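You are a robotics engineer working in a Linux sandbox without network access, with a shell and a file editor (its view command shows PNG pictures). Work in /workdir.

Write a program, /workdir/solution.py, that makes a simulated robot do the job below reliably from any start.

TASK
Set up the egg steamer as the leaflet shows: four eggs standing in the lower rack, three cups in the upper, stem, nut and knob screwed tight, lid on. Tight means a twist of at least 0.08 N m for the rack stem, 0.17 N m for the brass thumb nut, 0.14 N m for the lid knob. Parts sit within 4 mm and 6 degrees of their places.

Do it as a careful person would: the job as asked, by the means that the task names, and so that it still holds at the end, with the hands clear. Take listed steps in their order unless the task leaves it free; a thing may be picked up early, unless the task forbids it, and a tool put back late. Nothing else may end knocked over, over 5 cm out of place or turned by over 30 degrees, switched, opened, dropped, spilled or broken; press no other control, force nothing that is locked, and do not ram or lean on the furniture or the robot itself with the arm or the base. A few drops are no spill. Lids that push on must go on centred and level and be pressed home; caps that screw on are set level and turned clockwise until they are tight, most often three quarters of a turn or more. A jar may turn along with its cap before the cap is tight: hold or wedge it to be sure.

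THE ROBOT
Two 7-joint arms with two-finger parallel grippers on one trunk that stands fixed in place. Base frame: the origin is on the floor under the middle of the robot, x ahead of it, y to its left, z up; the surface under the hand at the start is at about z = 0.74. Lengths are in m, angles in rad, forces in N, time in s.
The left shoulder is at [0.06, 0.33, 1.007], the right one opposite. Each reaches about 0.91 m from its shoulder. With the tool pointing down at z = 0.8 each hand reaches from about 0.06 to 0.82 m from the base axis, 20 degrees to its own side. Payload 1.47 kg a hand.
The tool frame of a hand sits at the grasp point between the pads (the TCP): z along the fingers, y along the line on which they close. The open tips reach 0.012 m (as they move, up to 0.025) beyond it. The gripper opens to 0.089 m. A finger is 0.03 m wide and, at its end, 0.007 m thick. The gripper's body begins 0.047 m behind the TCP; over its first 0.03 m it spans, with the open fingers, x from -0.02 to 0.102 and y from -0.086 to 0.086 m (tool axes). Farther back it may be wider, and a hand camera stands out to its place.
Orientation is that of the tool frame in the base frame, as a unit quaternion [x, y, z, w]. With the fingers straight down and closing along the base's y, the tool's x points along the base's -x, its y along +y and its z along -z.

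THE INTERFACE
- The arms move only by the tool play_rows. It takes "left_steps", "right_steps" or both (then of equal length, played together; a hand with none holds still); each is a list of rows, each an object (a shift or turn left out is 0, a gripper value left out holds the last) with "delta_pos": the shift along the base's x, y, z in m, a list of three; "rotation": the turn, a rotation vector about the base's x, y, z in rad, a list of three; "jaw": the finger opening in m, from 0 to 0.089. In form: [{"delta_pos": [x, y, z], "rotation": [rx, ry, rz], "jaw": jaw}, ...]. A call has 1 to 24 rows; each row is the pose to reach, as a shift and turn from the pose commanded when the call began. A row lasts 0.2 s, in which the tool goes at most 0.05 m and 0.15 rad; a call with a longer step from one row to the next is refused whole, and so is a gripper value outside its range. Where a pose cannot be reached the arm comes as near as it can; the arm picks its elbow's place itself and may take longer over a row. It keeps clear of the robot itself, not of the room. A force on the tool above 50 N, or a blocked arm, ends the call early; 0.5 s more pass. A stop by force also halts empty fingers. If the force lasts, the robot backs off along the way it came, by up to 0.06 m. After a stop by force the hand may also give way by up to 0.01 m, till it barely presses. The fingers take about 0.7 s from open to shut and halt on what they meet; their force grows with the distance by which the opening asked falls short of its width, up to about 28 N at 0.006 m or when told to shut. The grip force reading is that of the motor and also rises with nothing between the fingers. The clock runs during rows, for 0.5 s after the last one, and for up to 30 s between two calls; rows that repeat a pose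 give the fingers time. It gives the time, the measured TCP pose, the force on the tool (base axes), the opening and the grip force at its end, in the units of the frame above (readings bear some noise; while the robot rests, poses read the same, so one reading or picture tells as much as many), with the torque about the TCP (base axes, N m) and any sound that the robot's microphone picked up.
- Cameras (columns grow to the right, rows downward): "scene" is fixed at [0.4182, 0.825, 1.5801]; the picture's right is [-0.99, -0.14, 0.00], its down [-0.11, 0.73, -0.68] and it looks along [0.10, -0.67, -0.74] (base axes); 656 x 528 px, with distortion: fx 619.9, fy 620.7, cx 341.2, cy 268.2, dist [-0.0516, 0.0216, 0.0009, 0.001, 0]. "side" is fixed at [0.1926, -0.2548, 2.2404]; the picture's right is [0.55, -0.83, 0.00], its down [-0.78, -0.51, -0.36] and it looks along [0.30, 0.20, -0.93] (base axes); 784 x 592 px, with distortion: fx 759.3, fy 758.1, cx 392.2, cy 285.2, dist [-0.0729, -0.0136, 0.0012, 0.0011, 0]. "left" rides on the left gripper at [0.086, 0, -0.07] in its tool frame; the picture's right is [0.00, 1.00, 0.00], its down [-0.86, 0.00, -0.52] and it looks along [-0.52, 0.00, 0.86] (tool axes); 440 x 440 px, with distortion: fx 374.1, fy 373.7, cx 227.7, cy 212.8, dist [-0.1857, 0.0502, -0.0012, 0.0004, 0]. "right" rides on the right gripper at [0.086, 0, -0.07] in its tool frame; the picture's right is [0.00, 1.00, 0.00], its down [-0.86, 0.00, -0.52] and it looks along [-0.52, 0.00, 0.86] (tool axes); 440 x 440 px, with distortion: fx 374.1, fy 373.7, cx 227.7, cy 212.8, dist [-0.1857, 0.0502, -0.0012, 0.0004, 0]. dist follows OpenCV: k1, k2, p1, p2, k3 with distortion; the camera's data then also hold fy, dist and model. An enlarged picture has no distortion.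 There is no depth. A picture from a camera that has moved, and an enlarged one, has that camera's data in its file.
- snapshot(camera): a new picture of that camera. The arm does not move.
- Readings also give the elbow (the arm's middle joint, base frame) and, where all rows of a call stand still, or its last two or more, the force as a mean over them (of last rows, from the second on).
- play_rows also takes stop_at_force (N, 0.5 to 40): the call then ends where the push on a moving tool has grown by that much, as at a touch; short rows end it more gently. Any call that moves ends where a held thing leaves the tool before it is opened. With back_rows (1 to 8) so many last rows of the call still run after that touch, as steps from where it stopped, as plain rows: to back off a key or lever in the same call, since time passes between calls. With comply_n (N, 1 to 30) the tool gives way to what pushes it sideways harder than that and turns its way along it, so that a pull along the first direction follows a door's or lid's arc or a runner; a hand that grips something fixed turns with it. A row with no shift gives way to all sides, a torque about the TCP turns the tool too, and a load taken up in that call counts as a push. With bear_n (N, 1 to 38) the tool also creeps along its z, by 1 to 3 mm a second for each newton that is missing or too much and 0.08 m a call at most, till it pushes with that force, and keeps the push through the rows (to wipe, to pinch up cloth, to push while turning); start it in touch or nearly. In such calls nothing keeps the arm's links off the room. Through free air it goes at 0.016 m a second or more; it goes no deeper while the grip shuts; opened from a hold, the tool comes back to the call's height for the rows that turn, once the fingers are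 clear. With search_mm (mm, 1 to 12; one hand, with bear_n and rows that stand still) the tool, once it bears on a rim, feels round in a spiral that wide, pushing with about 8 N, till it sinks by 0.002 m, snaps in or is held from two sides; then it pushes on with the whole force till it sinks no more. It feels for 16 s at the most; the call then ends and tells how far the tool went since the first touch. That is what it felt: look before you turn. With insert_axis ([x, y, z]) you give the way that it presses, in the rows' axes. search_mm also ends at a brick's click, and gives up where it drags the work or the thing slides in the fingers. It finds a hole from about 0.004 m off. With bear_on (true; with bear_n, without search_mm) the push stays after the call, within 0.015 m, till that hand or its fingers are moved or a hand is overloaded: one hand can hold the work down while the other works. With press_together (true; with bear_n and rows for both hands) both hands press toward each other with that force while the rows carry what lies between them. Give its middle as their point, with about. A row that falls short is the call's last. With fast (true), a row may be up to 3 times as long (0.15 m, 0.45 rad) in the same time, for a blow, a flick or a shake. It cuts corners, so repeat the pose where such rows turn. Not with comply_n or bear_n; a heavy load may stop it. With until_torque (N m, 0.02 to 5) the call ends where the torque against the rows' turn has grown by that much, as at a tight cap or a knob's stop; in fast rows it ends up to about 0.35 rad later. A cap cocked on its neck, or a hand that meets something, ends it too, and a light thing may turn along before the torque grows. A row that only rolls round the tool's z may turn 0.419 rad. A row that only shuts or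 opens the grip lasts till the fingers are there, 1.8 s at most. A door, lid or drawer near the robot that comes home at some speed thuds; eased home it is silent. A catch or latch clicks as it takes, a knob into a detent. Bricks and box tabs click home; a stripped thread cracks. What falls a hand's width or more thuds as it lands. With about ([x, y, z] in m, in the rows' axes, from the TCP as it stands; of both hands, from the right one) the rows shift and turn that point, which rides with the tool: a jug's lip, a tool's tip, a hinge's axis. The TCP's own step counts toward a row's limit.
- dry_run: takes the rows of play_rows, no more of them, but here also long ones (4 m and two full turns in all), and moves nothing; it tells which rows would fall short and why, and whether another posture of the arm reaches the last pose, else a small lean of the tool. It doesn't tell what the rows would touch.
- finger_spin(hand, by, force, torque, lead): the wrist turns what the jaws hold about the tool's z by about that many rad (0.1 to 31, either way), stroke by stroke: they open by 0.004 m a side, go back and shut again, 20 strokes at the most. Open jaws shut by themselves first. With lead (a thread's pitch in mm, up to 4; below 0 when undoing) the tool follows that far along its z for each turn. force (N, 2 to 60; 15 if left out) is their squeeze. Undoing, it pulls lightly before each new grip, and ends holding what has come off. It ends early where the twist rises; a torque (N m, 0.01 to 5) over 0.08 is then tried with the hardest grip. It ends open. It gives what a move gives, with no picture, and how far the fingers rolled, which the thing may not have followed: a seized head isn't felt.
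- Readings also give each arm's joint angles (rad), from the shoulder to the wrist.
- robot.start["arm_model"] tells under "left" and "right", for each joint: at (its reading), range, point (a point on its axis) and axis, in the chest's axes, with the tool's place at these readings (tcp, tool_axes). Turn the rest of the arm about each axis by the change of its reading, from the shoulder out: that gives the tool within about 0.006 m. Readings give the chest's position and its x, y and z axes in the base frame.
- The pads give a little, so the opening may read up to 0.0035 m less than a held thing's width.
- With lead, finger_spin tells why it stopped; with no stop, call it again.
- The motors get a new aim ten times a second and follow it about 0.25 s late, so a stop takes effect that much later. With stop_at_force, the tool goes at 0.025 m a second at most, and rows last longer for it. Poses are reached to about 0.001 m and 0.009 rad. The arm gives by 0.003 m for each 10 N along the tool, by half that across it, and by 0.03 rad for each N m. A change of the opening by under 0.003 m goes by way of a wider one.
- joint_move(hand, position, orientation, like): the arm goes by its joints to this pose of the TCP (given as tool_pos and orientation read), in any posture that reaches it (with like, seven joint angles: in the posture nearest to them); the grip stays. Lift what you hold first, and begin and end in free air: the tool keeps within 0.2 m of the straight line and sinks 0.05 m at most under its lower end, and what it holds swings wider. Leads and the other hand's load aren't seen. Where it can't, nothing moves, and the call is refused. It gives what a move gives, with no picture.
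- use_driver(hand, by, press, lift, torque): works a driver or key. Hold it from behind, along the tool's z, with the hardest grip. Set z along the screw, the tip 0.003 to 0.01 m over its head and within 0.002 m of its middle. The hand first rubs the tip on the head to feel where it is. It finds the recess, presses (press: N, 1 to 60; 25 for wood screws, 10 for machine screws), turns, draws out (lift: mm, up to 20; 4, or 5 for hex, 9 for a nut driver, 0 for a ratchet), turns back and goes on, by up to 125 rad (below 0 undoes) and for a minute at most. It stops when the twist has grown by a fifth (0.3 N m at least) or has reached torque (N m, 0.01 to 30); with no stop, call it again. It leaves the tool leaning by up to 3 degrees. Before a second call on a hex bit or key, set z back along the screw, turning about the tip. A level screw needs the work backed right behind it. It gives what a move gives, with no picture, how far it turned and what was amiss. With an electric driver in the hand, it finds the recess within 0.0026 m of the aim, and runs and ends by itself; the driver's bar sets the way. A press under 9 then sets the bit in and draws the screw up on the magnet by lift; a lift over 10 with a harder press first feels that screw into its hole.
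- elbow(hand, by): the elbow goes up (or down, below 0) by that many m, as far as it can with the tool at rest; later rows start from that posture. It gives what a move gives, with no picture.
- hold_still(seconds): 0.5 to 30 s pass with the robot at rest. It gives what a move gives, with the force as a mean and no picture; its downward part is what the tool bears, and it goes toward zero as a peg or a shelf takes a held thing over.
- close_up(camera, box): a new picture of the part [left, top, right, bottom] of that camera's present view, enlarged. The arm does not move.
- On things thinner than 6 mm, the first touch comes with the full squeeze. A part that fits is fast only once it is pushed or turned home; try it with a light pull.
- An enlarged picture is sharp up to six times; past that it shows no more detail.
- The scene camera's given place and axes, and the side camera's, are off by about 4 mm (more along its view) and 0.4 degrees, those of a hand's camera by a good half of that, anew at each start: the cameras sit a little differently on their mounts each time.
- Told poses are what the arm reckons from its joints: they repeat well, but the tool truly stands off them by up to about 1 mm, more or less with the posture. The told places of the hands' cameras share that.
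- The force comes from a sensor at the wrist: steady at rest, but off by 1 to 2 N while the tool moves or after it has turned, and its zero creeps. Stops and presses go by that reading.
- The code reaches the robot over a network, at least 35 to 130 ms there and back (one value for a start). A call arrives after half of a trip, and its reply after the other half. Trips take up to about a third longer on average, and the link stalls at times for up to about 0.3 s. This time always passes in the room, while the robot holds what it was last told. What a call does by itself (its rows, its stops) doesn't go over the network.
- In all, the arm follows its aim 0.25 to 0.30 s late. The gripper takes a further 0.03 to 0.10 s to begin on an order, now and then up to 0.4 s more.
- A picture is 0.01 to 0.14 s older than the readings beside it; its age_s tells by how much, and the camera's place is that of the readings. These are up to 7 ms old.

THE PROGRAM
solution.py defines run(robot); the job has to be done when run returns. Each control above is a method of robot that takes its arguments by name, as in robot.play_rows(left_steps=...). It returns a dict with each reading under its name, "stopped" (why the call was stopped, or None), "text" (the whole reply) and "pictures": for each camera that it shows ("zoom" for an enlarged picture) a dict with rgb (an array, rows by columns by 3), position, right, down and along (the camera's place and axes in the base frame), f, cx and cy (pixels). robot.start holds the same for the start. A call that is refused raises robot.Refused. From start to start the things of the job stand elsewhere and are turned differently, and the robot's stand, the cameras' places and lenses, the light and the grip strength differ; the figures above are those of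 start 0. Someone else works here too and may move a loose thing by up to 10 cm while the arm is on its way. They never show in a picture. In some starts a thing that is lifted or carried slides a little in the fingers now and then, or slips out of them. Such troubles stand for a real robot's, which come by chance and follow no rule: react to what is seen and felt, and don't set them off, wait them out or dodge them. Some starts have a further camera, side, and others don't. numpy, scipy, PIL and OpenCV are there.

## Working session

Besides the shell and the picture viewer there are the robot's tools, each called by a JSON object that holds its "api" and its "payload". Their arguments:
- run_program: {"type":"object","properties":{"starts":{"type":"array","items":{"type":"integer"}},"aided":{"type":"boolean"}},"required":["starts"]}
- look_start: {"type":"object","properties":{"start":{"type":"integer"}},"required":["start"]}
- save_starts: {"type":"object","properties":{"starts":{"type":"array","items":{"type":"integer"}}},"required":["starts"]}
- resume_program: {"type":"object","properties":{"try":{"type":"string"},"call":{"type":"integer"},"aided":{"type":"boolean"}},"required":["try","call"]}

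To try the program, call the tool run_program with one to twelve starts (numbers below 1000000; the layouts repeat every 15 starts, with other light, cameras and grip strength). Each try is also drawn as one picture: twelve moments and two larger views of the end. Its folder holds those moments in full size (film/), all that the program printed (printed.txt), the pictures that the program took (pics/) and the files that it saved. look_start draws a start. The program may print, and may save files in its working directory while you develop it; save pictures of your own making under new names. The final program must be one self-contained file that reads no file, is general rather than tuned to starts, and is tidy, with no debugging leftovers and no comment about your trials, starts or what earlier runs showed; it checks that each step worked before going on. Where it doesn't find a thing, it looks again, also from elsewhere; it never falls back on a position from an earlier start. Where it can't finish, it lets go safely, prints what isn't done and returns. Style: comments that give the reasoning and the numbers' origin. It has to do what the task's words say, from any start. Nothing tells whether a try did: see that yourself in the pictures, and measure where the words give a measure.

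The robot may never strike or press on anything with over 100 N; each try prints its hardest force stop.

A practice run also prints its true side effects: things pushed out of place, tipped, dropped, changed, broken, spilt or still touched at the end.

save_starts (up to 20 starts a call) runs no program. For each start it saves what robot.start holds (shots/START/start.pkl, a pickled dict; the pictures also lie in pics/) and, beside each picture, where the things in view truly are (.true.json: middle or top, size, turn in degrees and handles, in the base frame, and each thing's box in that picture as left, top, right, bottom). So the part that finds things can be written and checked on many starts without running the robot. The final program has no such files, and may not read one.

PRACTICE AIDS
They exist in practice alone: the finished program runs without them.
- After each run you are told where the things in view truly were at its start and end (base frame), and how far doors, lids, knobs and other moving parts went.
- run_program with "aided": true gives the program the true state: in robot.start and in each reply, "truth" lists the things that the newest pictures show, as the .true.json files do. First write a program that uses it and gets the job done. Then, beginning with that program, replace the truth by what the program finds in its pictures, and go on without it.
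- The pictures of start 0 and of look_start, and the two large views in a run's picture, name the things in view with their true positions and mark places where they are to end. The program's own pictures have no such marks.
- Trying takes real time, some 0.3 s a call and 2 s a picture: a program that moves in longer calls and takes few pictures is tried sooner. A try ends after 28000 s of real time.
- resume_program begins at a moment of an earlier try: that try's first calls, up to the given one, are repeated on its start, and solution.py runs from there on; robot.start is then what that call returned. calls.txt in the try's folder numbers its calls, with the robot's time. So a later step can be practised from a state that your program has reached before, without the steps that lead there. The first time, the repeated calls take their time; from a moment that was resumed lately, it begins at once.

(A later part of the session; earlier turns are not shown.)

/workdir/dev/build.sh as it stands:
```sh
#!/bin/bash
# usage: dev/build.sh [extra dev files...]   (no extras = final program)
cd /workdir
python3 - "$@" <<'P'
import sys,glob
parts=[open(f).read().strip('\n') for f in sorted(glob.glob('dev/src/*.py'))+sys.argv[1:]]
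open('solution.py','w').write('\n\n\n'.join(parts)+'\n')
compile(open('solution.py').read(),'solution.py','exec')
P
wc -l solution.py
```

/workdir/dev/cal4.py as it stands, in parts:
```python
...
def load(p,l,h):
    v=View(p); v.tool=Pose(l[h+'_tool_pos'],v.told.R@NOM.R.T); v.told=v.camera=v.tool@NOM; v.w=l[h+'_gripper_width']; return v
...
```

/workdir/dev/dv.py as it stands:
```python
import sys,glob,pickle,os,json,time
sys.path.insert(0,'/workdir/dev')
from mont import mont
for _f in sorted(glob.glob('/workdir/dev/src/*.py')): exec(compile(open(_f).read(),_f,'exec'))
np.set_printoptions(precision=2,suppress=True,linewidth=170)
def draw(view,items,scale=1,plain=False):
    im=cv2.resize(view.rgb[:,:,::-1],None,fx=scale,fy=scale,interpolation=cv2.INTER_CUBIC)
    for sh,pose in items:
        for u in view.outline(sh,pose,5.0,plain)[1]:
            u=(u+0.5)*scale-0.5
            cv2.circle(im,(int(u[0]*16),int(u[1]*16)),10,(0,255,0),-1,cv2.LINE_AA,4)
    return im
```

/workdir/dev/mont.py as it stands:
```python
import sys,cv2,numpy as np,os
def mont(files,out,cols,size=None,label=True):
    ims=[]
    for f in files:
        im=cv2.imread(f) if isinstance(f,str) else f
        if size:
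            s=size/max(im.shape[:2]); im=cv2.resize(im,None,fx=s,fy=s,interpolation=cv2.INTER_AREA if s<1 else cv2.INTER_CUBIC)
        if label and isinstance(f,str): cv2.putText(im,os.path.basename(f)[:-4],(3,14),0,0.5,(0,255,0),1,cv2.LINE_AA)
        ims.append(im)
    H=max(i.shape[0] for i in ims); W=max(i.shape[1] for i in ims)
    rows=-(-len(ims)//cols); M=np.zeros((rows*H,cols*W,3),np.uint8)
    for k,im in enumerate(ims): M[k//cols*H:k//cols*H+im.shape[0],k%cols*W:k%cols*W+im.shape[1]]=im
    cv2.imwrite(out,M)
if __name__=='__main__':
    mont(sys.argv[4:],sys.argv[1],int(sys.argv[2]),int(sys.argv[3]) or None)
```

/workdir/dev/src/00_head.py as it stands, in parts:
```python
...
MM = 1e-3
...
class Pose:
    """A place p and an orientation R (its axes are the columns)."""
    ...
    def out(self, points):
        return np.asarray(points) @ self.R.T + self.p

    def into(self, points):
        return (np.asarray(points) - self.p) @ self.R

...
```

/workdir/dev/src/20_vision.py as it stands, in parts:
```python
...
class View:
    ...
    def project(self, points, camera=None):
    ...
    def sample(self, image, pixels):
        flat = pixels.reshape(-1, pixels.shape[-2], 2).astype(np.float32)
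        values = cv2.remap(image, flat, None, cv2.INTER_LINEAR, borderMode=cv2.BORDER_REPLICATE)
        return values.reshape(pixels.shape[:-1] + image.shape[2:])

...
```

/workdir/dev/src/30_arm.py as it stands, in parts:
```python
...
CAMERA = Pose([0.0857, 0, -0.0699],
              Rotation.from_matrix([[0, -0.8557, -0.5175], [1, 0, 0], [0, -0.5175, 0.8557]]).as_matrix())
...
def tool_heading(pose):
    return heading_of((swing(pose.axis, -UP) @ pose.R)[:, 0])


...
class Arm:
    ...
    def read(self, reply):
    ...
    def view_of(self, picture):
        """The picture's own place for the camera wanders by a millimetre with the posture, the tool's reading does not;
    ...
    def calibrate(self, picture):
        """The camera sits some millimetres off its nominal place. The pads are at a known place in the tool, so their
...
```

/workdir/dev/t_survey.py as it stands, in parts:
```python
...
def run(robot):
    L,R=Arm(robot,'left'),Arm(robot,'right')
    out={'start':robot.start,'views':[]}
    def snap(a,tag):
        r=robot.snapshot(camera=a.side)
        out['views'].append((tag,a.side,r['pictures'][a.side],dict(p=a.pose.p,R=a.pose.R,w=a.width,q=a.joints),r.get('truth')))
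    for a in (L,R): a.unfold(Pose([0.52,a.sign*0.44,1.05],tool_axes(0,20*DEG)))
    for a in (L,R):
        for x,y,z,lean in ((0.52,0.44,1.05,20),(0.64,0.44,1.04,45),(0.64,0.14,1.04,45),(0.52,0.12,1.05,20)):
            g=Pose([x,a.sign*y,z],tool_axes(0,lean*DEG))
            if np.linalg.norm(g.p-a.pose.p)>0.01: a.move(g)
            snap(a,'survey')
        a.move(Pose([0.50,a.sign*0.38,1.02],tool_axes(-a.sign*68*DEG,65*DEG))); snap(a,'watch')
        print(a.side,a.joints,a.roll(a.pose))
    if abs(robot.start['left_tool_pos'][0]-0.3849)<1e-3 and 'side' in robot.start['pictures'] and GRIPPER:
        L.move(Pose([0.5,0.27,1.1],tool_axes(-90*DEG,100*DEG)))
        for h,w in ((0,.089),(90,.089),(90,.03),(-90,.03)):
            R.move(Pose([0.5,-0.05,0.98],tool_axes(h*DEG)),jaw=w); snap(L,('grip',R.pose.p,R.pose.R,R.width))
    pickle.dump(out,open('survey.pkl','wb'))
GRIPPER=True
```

```bash
cd /workdir && cat > /tmp/v.py <<'E'
exec(open('/workdir/dev/dv.py').read())
d=pickle.load(open('runs/008_start0/survey.pkl','rb'))
for t,s,p,a,tr in d['views']: print(t if isinstance(t,str) else t[0],s,a['p'],a['q'],np.degrees(tool_heading(Pose(a['p'],a['R']))).round(), len(tr))
mont([v[2]['rgb'][:,:,::-1] for v in d['views']],'/tmp/a.png',5,380)
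E
python3 /tmp/v.py; cat runs/008_start0/calls.txt | cut -c1-150 | head -12
```

```text
survey left [0.52 0.44 1.05] [-0.2  -0.28 -0.06  2.2   0.09  0.88 -0.31] -0.0 16
survey left [0.64 0.44 1.04] [-0.07 -0.04 -0.11  2.2   0.56  0.23 -0.67] 0.0 16
survey left [0.64 0.14 1.04] [-0.04  0.04  0.38  2.08 -0.77  0.36  0.96] -0.0 16
survey left [0.52 0.12 1.05] [ 0.05 -0.16  0.41  2.07 -0.12  0.91  0.53] -0.0 16
watch left [0.5  0.38 1.02] [ 1.03 -0.59 -1.44  2.25  0.64  1.07 -1.91] -67.0 16
survey right [ 0.52 -0.44  1.05] [-0.03 -0.28 -0.22  2.2   0.04  0.88 -0.26] -0.0 16
survey right [ 0.64 -0.44  1.04] [ 0.12 -0.04 -0.29  2.21  0.52  0.22 -0.64] 0.0 16
survey right [ 0.64 -0.14  1.04] [ 0.12  0.04  0.21  2.08 -0.76  0.36  0.96] -0.0 16
survey right [ 0.52 -0.12  1.05] [ 0.22 -0.15  0.26  2.08 -0.15  0.9   0.55] 0.0 16
watch right [ 0.5  -0.38  1.02] [ 1.08 -0.85 -1.42  2.27  0.35  0.95 -1.69] 68.0 16
grip left [0.5  0.27 1.1 ] [ 1.5  -0.98 -1.63  2.12  0.8   1.29 -1.99] -90.0 16
grip left [0.5  0.27 1.1 ] [ 1.5  -0.98 -1.63  2.12  0.8   1.29 -1.99] -90.0 16
grip left [0.5  0.27 1.1 ] [ 1.5  -0.98 -1.63  2.12  0.8   1.29 -1.99] -90.0 16
grip left [0.5  0.27 1.1 ] [ 1.5  -0.98 -1.63  2.12  0.8   1.29 -1.99] -90.0 16
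1 3.2 s joint_move
2 6.7 s joint_move
3 6.8 s snapshot
4 8.5 s play_rows
5 8.6 s snapshot
6 10.8 s play_rows
7 10.9 s snapshot
8 12.7 s play_rows
9 12.8 s snapshot
10 16.0 s play_rows
11 16.1 s snapshot
12 16.2 s snapshot
```

View /tmp/a.png

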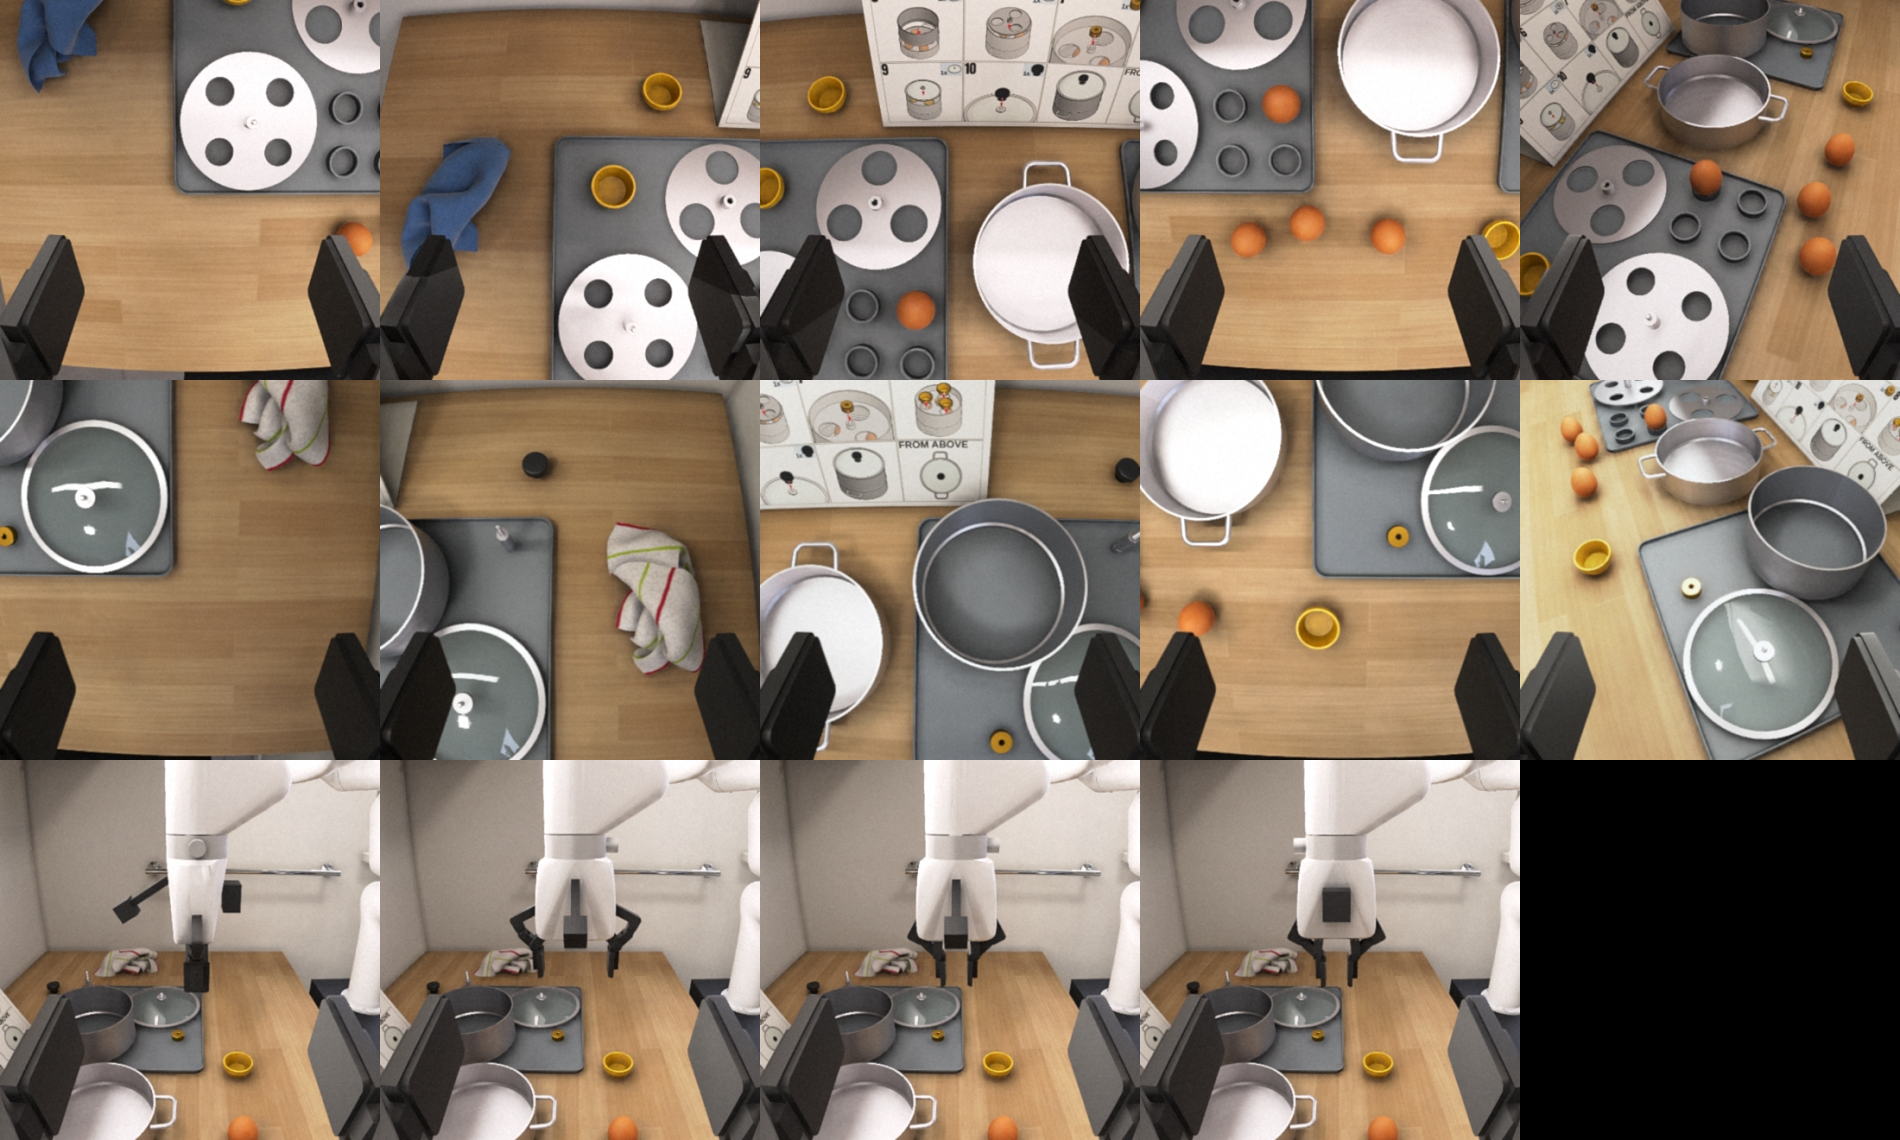

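```bash
cd /workdir && cat > /tmp/v.py <<'E'
exec(open('/workdir/dev/dv.py').read())
d=pickle.load(open('runs/008_start0/survey.pkl','rb'))
class RB: start=d['start']
L=Arm(RB,'left'); L.calibrate(d['start']['pictures']['left']); print(CAMERA.R@L.mount.p*1e3)
ims=[]
for k,ax in ((10,0),(11,1),(13,1)):
    t,s,p,a,tr=d['views'][k]; L.pose=Pose(a['p'],a['R']); v=L.view_of(p); T=Pose(t[1],t[2])
    A,Z=np.meshgrid(np.arange(-120,120,0.4),np.arange(-270,40,0.4)); P=np.zeros(A.shape+(3,)); P[...,ax]=A; P[...,2]=Z
    im=v.sample(v.rgb,v.project(T.out(P*MM)))[:,:,::-1].copy()
    for g in range(-120,120,20):
        cv2.line(im,(int((g+120)*2.5),0),(int((g+120)*2.5),800),(0,200,0),1); cv2.putText(im,str(g),(int((g+120)*2.5)+2,770),0,0.4,(0,0,255),1)
    for g in range(-260,40,20):
        cv2.line(im,(0,int((g+270)*2.5)),(600,int((g+270)*2.5)),(0,200,0),1); cv2.putText(im,str(g),(2,int((g+270)*2.5)-2),0,0.4,(0,0,255),1)
    ims.append(im); print(T.into(v.camera.p))
mont(ims,'/tmp/a.png',3)
E
python3 /tmp/v.py
```

```text
[ 0.58  0.45 -3.  ]
[ 0.   -0.41 -0.19]
[ 0.41  0.   -0.19]
[-0.41  0.   -0.19]
```

View /tmp/a.png

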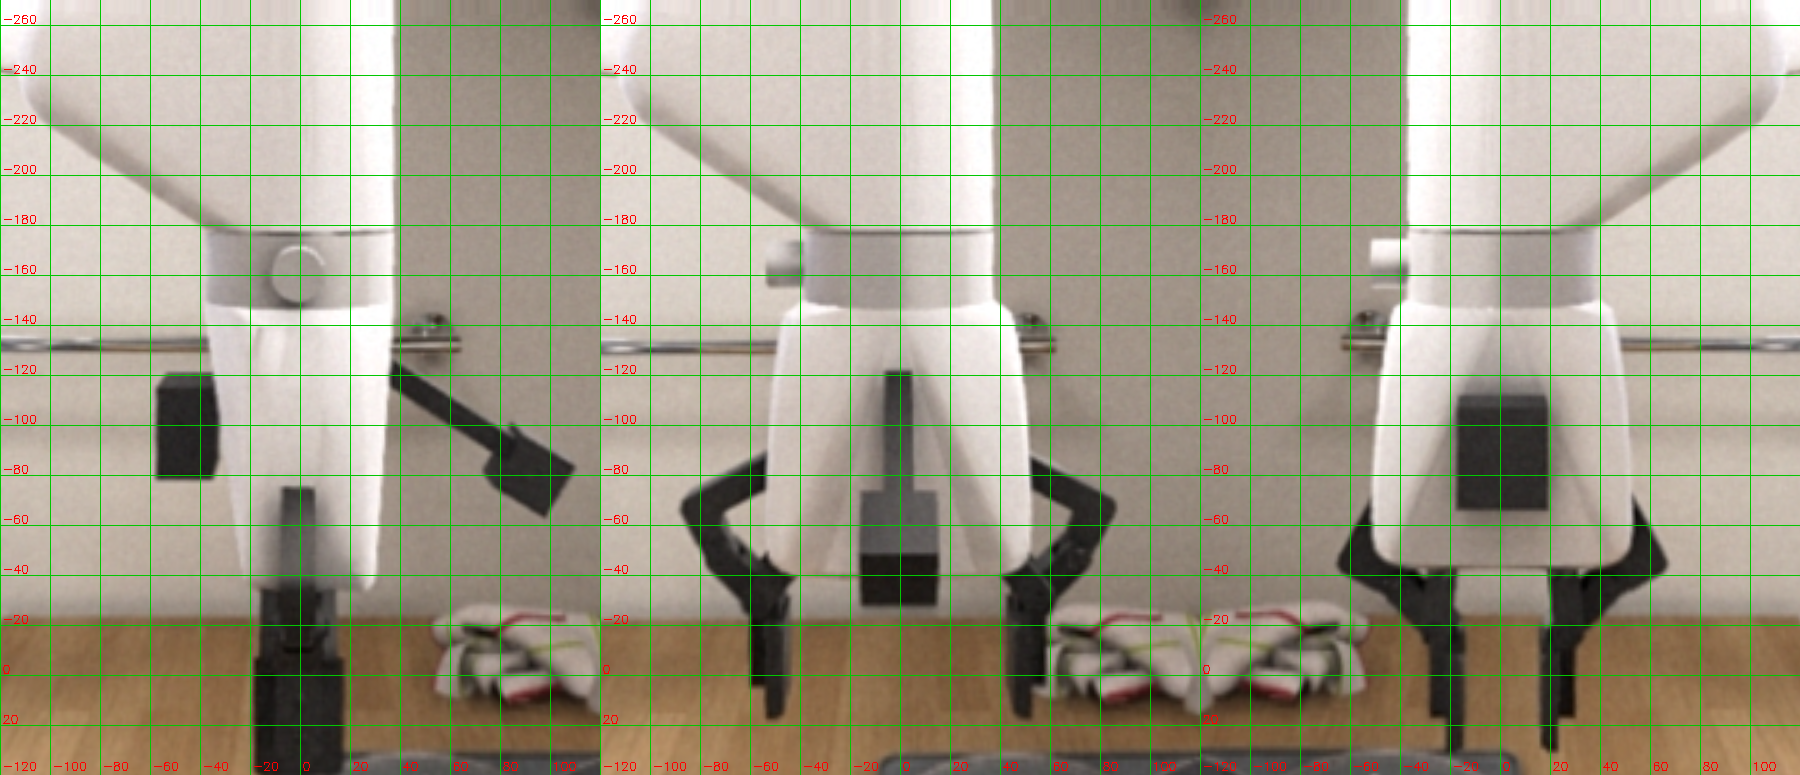

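```bash
cd /workdir
sed -i 's/GRIPPER=True/GRIPPER=False/; s/((0.52,0.44,1.05,20),(0.64,0.44,1.04,45),(0.64,0.14,1.04,45),(0.52,0.12,1.05,20))/((0.54,0.42,1.08,22),(0.62,0.42,1.07,43),(0.62,0.14,1.07,43),(0.54,0.12,1.08,22))/; s/Pose(\[0.52,a.sign\*0.44,1.05\],tool_axes(0,20\*DEG))/Pose([0.54,a.sign*0.42,1.08],tool_axes(0,22*DEG))/; s/        print(a.side,a.joints,a.roll(a.pose))//' dev/t_survey.py && dev/build.sh dev/t_survey.py
```

```text
532 solution.py
```

{"api": "run_program", "payload": {"starts": [16,17,18,19,20,21,22,23], "aided": true}}

```text
start 16: the program ran to its end; ended at 24 s after 20 calls; force stops 0; side effects: none; picture: runs/009_start16/film.png
truly, at the start (base frame, m): steamer pot middle [0.65, -0.07, 0.766], turned -90.0 degrees; egg rack middle [0.576, 0.278, 0.769], turned -90.0 degrees; steamer ring middle [0.718, -0.287, 0.783], turned -90.0 degrees; cup rack middle [0.724, 0.142, 0.752], turned -90.0 degrees; glass steamer lid middle [0.583, -0.412, 0.765], turned -90.0 degrees; brown hen egg middle [0.413, 0.183, 0.768], turned -170.0 degrees; brown hen egg middle [0.43, 0.05, 0.768], turned -58.0 degrees; brown hen egg middle [0.596, 0.154, 0.775], turned -90.0 degrees; brown hen egg middle [0.596, 0.086, 0.775], turned -90.0 degrees; poaching cup middle [0.706, 0.33, 0.756], turned -90.0 degrees; poaching cup middle [0.775, 0.274, 0.756], turned -90.0 degrees; poaching cup middle [0.428, -0.239, 0.752], turned -67.0 degrees; rack stem middle [0.775, -0.455, 0.782], turned -90.0 degrees; brass thumb nut middle [0.851, -0.345, 0.746], turned 82.0 degrees; lid knob middle [0.918, -0.451, 0.753], turned 28.0 degrees; grey egg tray middle [0.65, 0.21, 0.748], turned -90.0 degrees
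truly, at the end (base frame, m): steamer pot middle [0.65, -0.07, 0.766], turned -90.0 degrees; egg rack middle [0.576, 0.278, 0.769], turned -90.0 degrees; steamer ring middle [0.718, -0.287, 0.783], turned -90.0 degrees; cup rack middle [0.724, 0.142, 0.752], turned -90.0 degrees; glass steamer lid middle [0.583, -0.412, 0.765], turned -90.0 degrees; brown hen egg middle [0.413, 0.183, 0.768], turned -170.0 degrees; brown hen egg middle [0.43, 0.05, 0.768], turned -58.0 degrees; brown hen egg middle [0.596, 0.154, 0.775], turned -90.0 degrees; brown hen egg middle [0.596, 0.086, 0.775], turned -90.0 degrees; poaching cup middle [0.706, 0.33, 0.756], turned -90.0 degrees; poaching cup middle [0.775, 0.274, 0.756], turned -90.0 degrees; poaching cup middle [0.428, -0.239, 0.752], turned -67.0 degrees; rack stem middle [0.775, -0.455, 0.782], turned -90.0 degrees; brass thumb nut middle [0.851, -0.345, 0.746], turned 82.0 degrees; lid knob middle [0.918, -0.451, 0.753], turned 28.0 degrees; grey lid tray middle [0.65, -0.35, 0.747], turned -90.0 degrees

start 17: the program ran to its end; ended at 23 s after 20 calls; force stops 0; side effects: none; picture: runs/009_start17/film.png
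truly, at the start (base frame, m): steamer pot middle [0.629, -0.028, 0.766], turned -90.0 degrees; egg rack middle [0.576, 0.328, 0.769], turned -90.0 degrees; steamer ring middle [0.718, -0.237, 0.783], turned -90.0 degrees; cup rack middle [0.724, 0.192, 0.752], turned -90.0 degrees; glass steamer lid middle [0.583, -0.362, 0.765], turned -90.0 degrees; brown hen egg middle [0.528, 0.204, 0.775], turned -90.0 degrees; brown hen egg middle [0.46, 0.095, 0.768], turned 99.0 degrees; brown hen egg middle [0.596, 0.204, 0.775], turned -90.0 degrees; brown hen egg middle [0.442, 0.187, 0.768], turned 146.0 degrees; poaching cup middle [0.715, 0.394, 0.756], turned 57.0 degrees; poaching cup middle [0.929, 0.264, 0.752], turned -110.0 degrees; poaching cup middle [0.44, 0.024, 0.752], turned -176.0 degrees; rack stem middle [0.775, -0.405, 0.782], turned -90.0 degrees; brass thumb nut middle [0.77, -0.502, 0.746], turned -151.0 degrees; lid knob middle [0.701, -0.5, 0.753], turned -161.0 degrees; grey lid tray middle [0.65, -0.3, 0.747], turned -90.0 degrees
truly, at the end (base frame, m): steamer pot middle [0.629, -0.028, 0.766], turned -90.0 degrees; egg rack middle [0.576, 0.328, 0.769], turned -90.0 degrees; steamer ring middle [0.718, -0.237, 0.783], turned -90.0 degrees; cup rack middle [0.724, 0.192, 0.752], turned -90.0 degrees; glass steamer lid middle [0.583, -0.362, 0.765], turned -90.0 degrees; brown hen egg middle [0.528, 0.204, 0.775], turned -90.0 degrees; brown hen egg middle [0.46, 0.095, 0.768], turned 99.0 degrees; brown hen egg middle [0.596, 0.204, 0.775], turned -90.0 degrees; brown hen egg middle [0.442, 0.187, 0.768], turned 146.0 degrees; poaching cup middle [0.715, 0.394, 0.756], turned 57.0 degrees; poaching cup middle [0.929, 0.264, 0.752],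 turned -110.0 degrees; poaching cup middle [0.44, 0.024, 0.752], turned -176.0 degrees; rack stem middle [0.775, -0.405, 0.782], turned -90.0 degrees; brass thumb nut middle [0.77, -0.502, 0.746], turned -151.0 degrees; lid knob middle [0.701, -0.5, 0.753], turned -161.0 degrees; grey lid tray middle [0.65, -0.3, 0.747], turned -90.0 degrees

start 18: the program ran to its end; ended at 23 s after 20 calls; force stops 0; side effects: none; picture: runs/009_start18/film.png
truly, at the start (base frame, m): steamer pot middle [0.617, -0.032, 0.766], turned -89.0 degrees; egg rack middle [0.509, 0.4, 0.768], turned -9.0 degrees; steamer ring middle [0.718, -0.237, 0.783], turned -90.0 degrees; cup rack middle [0.724, 0.192, 0.752], turned -90.0 degrees; glass steamer lid middle [0.583, -0.362, 0.765], turned -90.0 degrees; brown hen egg middle [0.401, -0.011, 0.768], turned -110.0 degrees; brown hen egg middle [0.448, 0.214, 0.768], turned 106.0 degrees; brown hen egg middle [0.659, 0.351, 0.772], turned -97.0 degrees; brown hen egg middle [0.596, 0.136, 0.775], turned -90.0 degrees; poaching cup middle [0.905, 0.283, 0.752], turned -140.0 degrees; poaching cup middle [0.755, 0.379, 0.756], turned 141.0 degrees; poaching cup middle [0.509, -0.173, 0.756], turned -96.0 degrees; rack stem middle [0.775, -0.405, 0.782], turned -90.0 degrees; brass thumb nut middle [0.886, -0.28, 0.746], turned 16.0 degrees; lid knob middle [0.67, -0.507, 0.753], turned -150.0 degrees; grey egg tray middle [0.65, 0.26, 0.748], turned -90.0 degrees
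truly, at the end (base frame, m): steamer pot middle [0.617, -0.032, 0.766], turned -89.0 degrees; egg rack middle [0.509, 0.4, 0.768], turned -9.0 degrees; steamer ring middle [0.718, -0.237, 0.783], turned -90.0 degrees; cup rack middle [0.724, 0.192, 0.752], turned -90.0 degrees; glass steamer lid middle [0.583, -0.362, 0.765], turned -90.0 degrees; brown hen egg middle [0.401, -0.011, 0.768], turned -110.0 degrees; brown hen egg middle [0.448, 0.214, 0.768], turned 106.0 degrees; brown hen egg middle [0.659, 0.351, 0.772], turned -97.0 degrees; brown hen egg middle [0.596, 0.136, 0.775], turned -90.0 degrees; poaching cup middle [0.905, 0.283, 0.752], turned -140.0 degrees; poaching cup middle [0.755, 0.379, 0.756], turned 141.0 degrees; poaching cup middle [0.509, -0.173, 0.756], turned -96.0 degrees; rack stem middle [0.775, -0.405, 0.782], turned -90.0 degrees; brass thumb nut middle [0.886, -0.28, 0.746], turned 16.0 degrees; lid knob middle [0.67, -0.507, 0.753], turned -150.0 degrees; grey lid tray middle [0.65, -0.3, 0.747], turned -90.0 degrees

start 19: the program ran to its end; ended at 25 s after 20 calls; force stops 0; side effects: none; picture: runs/009_start19/film.png
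truly, at the start (base frame, m): steamer pot middle [0.65, -0.02, 0.766], turned -90.0 degrees; egg rack middle [0.576, 0.328, 0.769], turned -90.0 degrees; steamer ring middle [0.718, -0.237, 0.783], turned -90.0 degrees; cup rack middle [0.724, 0.192, 0.752], turned -90.0 degrees; glass steamer lid middle [0.583, -0.362, 0.765], turned -90.0 degrees; brown hen egg middle [0.443, 0.077, 0.768], turned -7.0 degrees; brown hen egg middle [0.501, 0.175, 0.77], turned 56.0 degrees; brown hen egg middle [0.413, 0.011, 0.768], turned 9.0 degrees; brown hen egg middle [0.596, 0.136, 0.775], turned -90.0 degrees; poaching cup middle [0.706, 0.38, 0.756], turned -90.0 degrees; poaching cup middle [0.783, 0.373, 0.756], turned -92.0 degrees; poaching cup middle [0.436, -0.091, 0.752], turned 149.0 degrees; rack stem middle [0.775, -0.405, 0.782], turned -90.0 degrees; brass thumb nut middle [0.862, -0.46, 0.746], turned 133.0 degrees; lid knob middle [0.79, -0.497, 0.753], turned -98.0 degrees; grey egg tray middle [0.65, 0.26, 0.748], turned -90.0 degrees
truly, at the end (base frame, m): steamer pot middle [0.65, -0.02, 0.766], turned -90.0 degrees; egg rack middle [0.576, 0.328, 0.769], turned -90.0 degrees; steamer ring middle [0.718, -0.237, 0.783], turned -90.0 degrees; cup rack middle [0.724, 0.192, 0.752], turned -90.0 degrees; glass steamer lid middle [0.583, -0.362, 0.765], turned -90.0 degrees; brown hen egg middle [0.443, 0.077, 0.768], turned -7.0 degrees; brown hen egg middle [0.501, 0.175, 0.77], turned 56.0 degrees; brown hen egg middle [0.413, 0.011, 0.768], turned 9.0 degrees; brown hen egg middle [0.596, 0.136, 0.775], turned -90.0 degrees; poaching cup middle [0.706, 0.38, 0.756], turned -90.0 degrees; poaching cup middle [0.783, 0.373, 0.756], turned -92.0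 degrees; poaching cup middle [0.436, -0.091, 0.752], turned 149.0 degrees; rack stem middle [0.775, -0.405, 0.782], turned -90.0 degrees; brass thumb nut middle [0.862, -0.46, 0.746], turned 133.0 degrees; lid knob middle [0.79, -0.497, 0.753], turned -98.0 degrees; grey lid tray middle [0.65, -0.3, 0.747], turned -90.0 degrees

start 20: the program ran to its end; ended at 24 s after 20 calls; force stops 0; side effects: none; picture: runs/009_start20/film.png
truly, at the start (base frame, m): steamer pot middle [0.657, -0.06, 0.766], turned -89.0 degrees; egg rack middle [0.576, 0.278, 0.769], turned -90.0 degrees; steamer ring middle [0.718, -0.287, 0.783], turned -90.0 degrees; cup rack middle [0.724, 0.142, 0.752], turned -90.0 degrees; glass steamer lid middle [0.583, -0.412, 0.765], turned -90.0 degrees; brown hen egg middle [0.389, 0.109, 0.768], turned 44.0 degrees; brown hen egg middle [0.528, 0.086, 0.775], turned -90.0 degrees; brown hen egg middle [0.414, -0.075, 0.768], turned -159.0 degrees; brown hen egg middle [0.46, 0.049, 0.768], turned 6.0 degrees; poaching cup middle [0.706, 0.33, 0.756], turned -90.0 degrees; poaching cup middle [0.789, 0.345, 0.756], turned 131.0 degrees; poaching cup middle [0.564, -0.278, 0.756], turned -85.0 degrees; rack stem middle [0.775, -0.455, 0.782], turned -90.0 degrees; brass thumb nut middle [0.914, -0.363, 0.746], turned 174.0 degrees; lid knob middle [0.458, -0.259, 0.753], turned 19.0 degrees; grey lid tray middle [0.65, -0.35, 0.747], turned -90.0 degrees
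truly, at the end (base frame, m): steamer pot middle [0.657, -0.06, 0.766], turned -89.0 degrees; egg rack middle [0.576, 0.278, 0.769], turned -90.0 degrees; steamer ring middle [0.718, -0.287, 0.783], turned -90.0 degrees; cup rack middle [0.724, 0.142, 0.752], turned -90.0 degrees; glass steamer lid middle [0.583, -0.412, 0.765], turned -90.0 degrees; brown hen egg middle [0.389, 0.109, 0.768], turned 44.0 degrees; brown hen egg middle [0.528, 0.086, 0.775], turned -90.0 degrees; brown hen egg middle [0.414, -0.075, 0.768], turned -159.0 degrees; brown hen egg middle [0.46, 0.049, 0.768], turned 6.0 degrees; poaching cup middle [0.706, 0.33, 0.756], turned -90.0 degrees; poaching cup middle [0.789, 0.345, 0.756], turned 131.0 degrees; poaching cup middle [0.564, -0.278, 0.756], turned -85.0 degrees; rack stem middle [0.775, -0.455, 0.782], turned -90.0 degrees; brass thumb nut middle [0.914, -0.363, 0.746], turned 174.0 degrees; lid knob middle [0.458, -0.259, 0.753], turned 19.0 degrees; grey lid tray middle [0.65, -0.35, 0.747], turned -90.0 degrees

start 21: the program ran to its end; ended at 24 s after 20 calls; force stops 0; side effects: none; picture: runs/009_start21/film.png
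truly, at the start (base frame, m): steamer pot middle [0.632, -0.069, 0.766], turned -90.0 degrees; egg rack middle [0.519, 0.292, 0.769], turned 94.0 degrees; steamer ring middle [0.711, -0.275, 0.783], turned -91.0 degrees; cup rack middle [0.724, 0.146, 0.752], turned -90.0 degrees; glass steamer lid middle [0.574, -0.398, 0.765], turned -91.0 degrees; brown hen egg middle [0.528, 0.158, 0.775], turned -90.0 degrees; brown hen egg middle [0.412, -0.073, 0.768], turned -26.0 degrees; brown hen egg middle [0.413, 0.136, 0.768], turned -8.0 degrees; brown hen egg middle [0.708, 0.291, 0.772], turned -80.0 degrees; poaching cup middle [0.782, 0.349, 0.756], turned 77.0 degrees; poaching cup middle [0.78, 0.271, 0.756], turned 82.0 degrees; poaching cup middle [0.52, -0.258, 0.756], turned 41.0 degrees; rack stem middle [0.765, -0.444, 0.782], turned -91.0 degrees; brass thumb nut middle [0.844, -0.583, 0.746], turned 68.0 degrees; lid knob middle [0.702, -0.465, 0.757], turned -91.0 degrees; grey lid tray middle [0.642, -0.337, 0.747], turned -91.0 degrees
truly, at the end (base frame, m): steamer pot middle [0.632, -0.069, 0.766], turned -90.0 degrees; egg rack middle [0.519, 0.292, 0.769], turned 94.0 degrees; steamer ring middle [0.711, -0.275, 0.783], turned -91.0 degrees; cup rack middle [0.724, 0.146, 0.752], turned -90.0 degrees; glass steamer lid middle [0.574, -0.398, 0.765], turned -91.0 degrees; brown hen egg middle [0.528, 0.158, 0.775], turned -90.0 degrees; brown hen egg middle [0.412, -0.073, 0.768], turned -26.0 degrees; brown hen egg middle [0.413, 0.136, 0.768], turned -8.0 degrees; brown hen egg middle [0.708, 0.291, 0.772], turned -80.0 degrees; poaching cup middle [0.782, 0.349, 0.756], turned 77.0 degrees; poaching cup middle [0.78, 0.271, 0.756],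 turned 82.0 degrees; poaching cup middle [0.52, -0.258, 0.756], turned 41.0 degrees; rack stem middle [0.765, -0.444, 0.782], turned -91.0 degrees; brass thumb nut middle [0.844, -0.583, 0.746], turned 68.0 degrees; lid knob middle [0.702, -0.465, 0.757], turned -91.0 degrees; grey lid tray middle [0.642, -0.337, 0.747], turned -91.0 degrees

start 22: the program ran to its end; ended at 23 s after 20 calls; force stops 0; side effects: none; picture: runs/009_start22/film.png
truly, at the start (base frame, m): steamer pot middle [0.62, 0.03, 0.766], turned -96.0 degrees; egg rack middle [0.576, 0.378, 0.769], turned -90.0 degrees; steamer ring middle [0.718, -0.187, 0.783], turned -90.0 degrees; cup rack middle [0.724, 0.242, 0.752], turned -90.0 degrees; glass steamer lid middle [0.583, -0.312, 0.765], turned -90.0 degrees; brown hen egg middle [0.434, 0.277, 0.768], turned -123.0 degrees; brown hen egg middle [0.396, 0.074, 0.768], turned -66.0 degrees; brown hen egg middle [0.757, 0.504, 0.768], turned 82.0 degrees; brown hen egg middle [0.423, 0.207, 0.768], turned 85.0 degrees; poaching cup middle [0.725, 0.376, 0.756], turned -110.0 degrees; poaching cup middle [0.85, 0.406, 0.752], turned 32.0 degrees; poaching cup middle [0.42, -0.185, 0.752], turned -10.0 degrees; rack stem middle [0.775, -0.355, 0.782], turned -90.0 degrees; brass thumb nut middle [0.881, -0.335, 0.746], turned -4.0 degrees; lid knob middle [0.926, -0.388, 0.753], turned -70.0 degrees; grey lid tray middle [0.65, -0.25, 0.747], turned -90.0 degrees
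truly, at the end (base frame, m): steamer pot middle [0.62, 0.03, 0.766], turned -96.0 degrees; egg rack middle [0.576, 0.378, 0.769], turned -90.0 degrees; steamer ring middle [0.718, -0.187, 0.783], turned -90.0 degrees; cup rack middle [0.724, 0.242, 0.752], turned -90.0 degrees; glass steamer lid middle [0.583, -0.312, 0.765], turned -90.0 degrees; brown hen egg middle [0.434, 0.277, 0.768], turned -123.0 degrees; brown hen egg middle [0.396, 0.074, 0.768], turned -66.0 degrees; brown hen egg middle [0.757, 0.504, 0.768], turned 82.0 degrees; brown hen egg middle [0.423, 0.207, 0.768], turned 85.0 degrees; poaching cup middle [0.725, 0.376, 0.756], turned -110.0 degrees; poaching cup middle [0.85, 0.406, 0.752], turned 32.0 degrees; poaching cup middle [0.42, -0.185, 0.752], turned -10.0 degrees; rack stem middle [0.775, -0.355, 0.782], turned -90.0 degrees; brass thumb nut middle [0.881, -0.335, 0.746], turned -4.0 degrees; lid knob middle [0.926, -0.388, 0.753], turned -70.0 degrees; grey egg tray middle [0.65, 0.31, 0.748], turned -90.0 degrees

start 23: the program ran to its end; ended at 23 s after 20 calls; force stops 0; side effects: none; picture: runs/009_start23/film.png
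truly, at the start (base frame, m): steamer pot middle [0.65, 0.03, 0.766], turned -90.0 degrees; egg rack middle [0.572, 0.433, 0.769], turned -178.0 degrees; steamer ring middle [0.718, -0.187, 0.783], turned -90.0 degrees; cup rack middle [0.724, 0.242, 0.752], turned -90.0 degrees; glass steamer lid middle [0.583, -0.312, 0.765], turned -90.0 degrees; brown hen egg middle [0.395, 0.182, 0.768], turned 76.0 degrees; brown hen egg middle [0.42, 0.253, 0.768], turned 13.0 degrees; brown hen egg middle [0.596, 0.254, 0.775], turned -90.0 degrees; brown hen egg middle [0.46, -0.021, 0.768], turned 89.0 degrees; poaching cup middle [0.926, 0.348, 0.752], turned -61.0 degrees; poaching cup middle [0.735, 0.396, 0.756], turned -34.0 degrees; poaching cup middle [0.405, -0.171, 0.752], turned 93.0 degrees; rack stem middle [0.775, -0.355, 0.782], turned -90.0 degrees; brass thumb nut middle [0.889, -0.313, 0.746], turned 136.0 degrees; lid knob middle [0.718, -0.439, 0.753], turned 81.0 degrees; grey lid tray middle [0.65, -0.25, 0.747], turned -90.0 degrees
truly, at the end (base frame, m): steamer pot middle [0.65, 0.03, 0.766], turned -90.0 degrees; egg rack middle [0.572, 0.433, 0.769], turned -178.0 degrees; steamer ring middle [0.718, -0.187, 0.783], turned -90.0 degrees; cup rack middle [0.724, 0.242, 0.752], turned -90.0 degrees; glass steamer lid middle [0.583, -0.312, 0.765], turned -90.0 degrees; brown hen egg middle [0.395, 0.182, 0.768], turned 76.0 degrees; brown hen egg middle [0.42, 0.253, 0.768], turned 13.0 degrees; brown hen egg middle [0.596, 0.254, 0.775], turned -90.0 degrees; brown hen egg middle [0.46, -0.021, 0.768], turned 89.0 degrees; poaching cup middle [0.926, 0.348, 0.752], turned -61.0 degrees; poaching cup middle [0.735, 0.396, 0.756], turned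 -34.0 degrees; poaching cup middle [0.405, -0.171, 0.752], turned 93.0 degrees; rack stem middle [0.775, -0.355, 0.782], turned -90.0 degrees; brass thumb nut middle [0.889, -0.313, 0.746], turned 136.0 degrees; lid knob middle [0.718, -0.439, 0.753], turned 81.0 degrees; grey egg tray middle [0.65, 0.31, 0.748], turned -90.0 degrees
```

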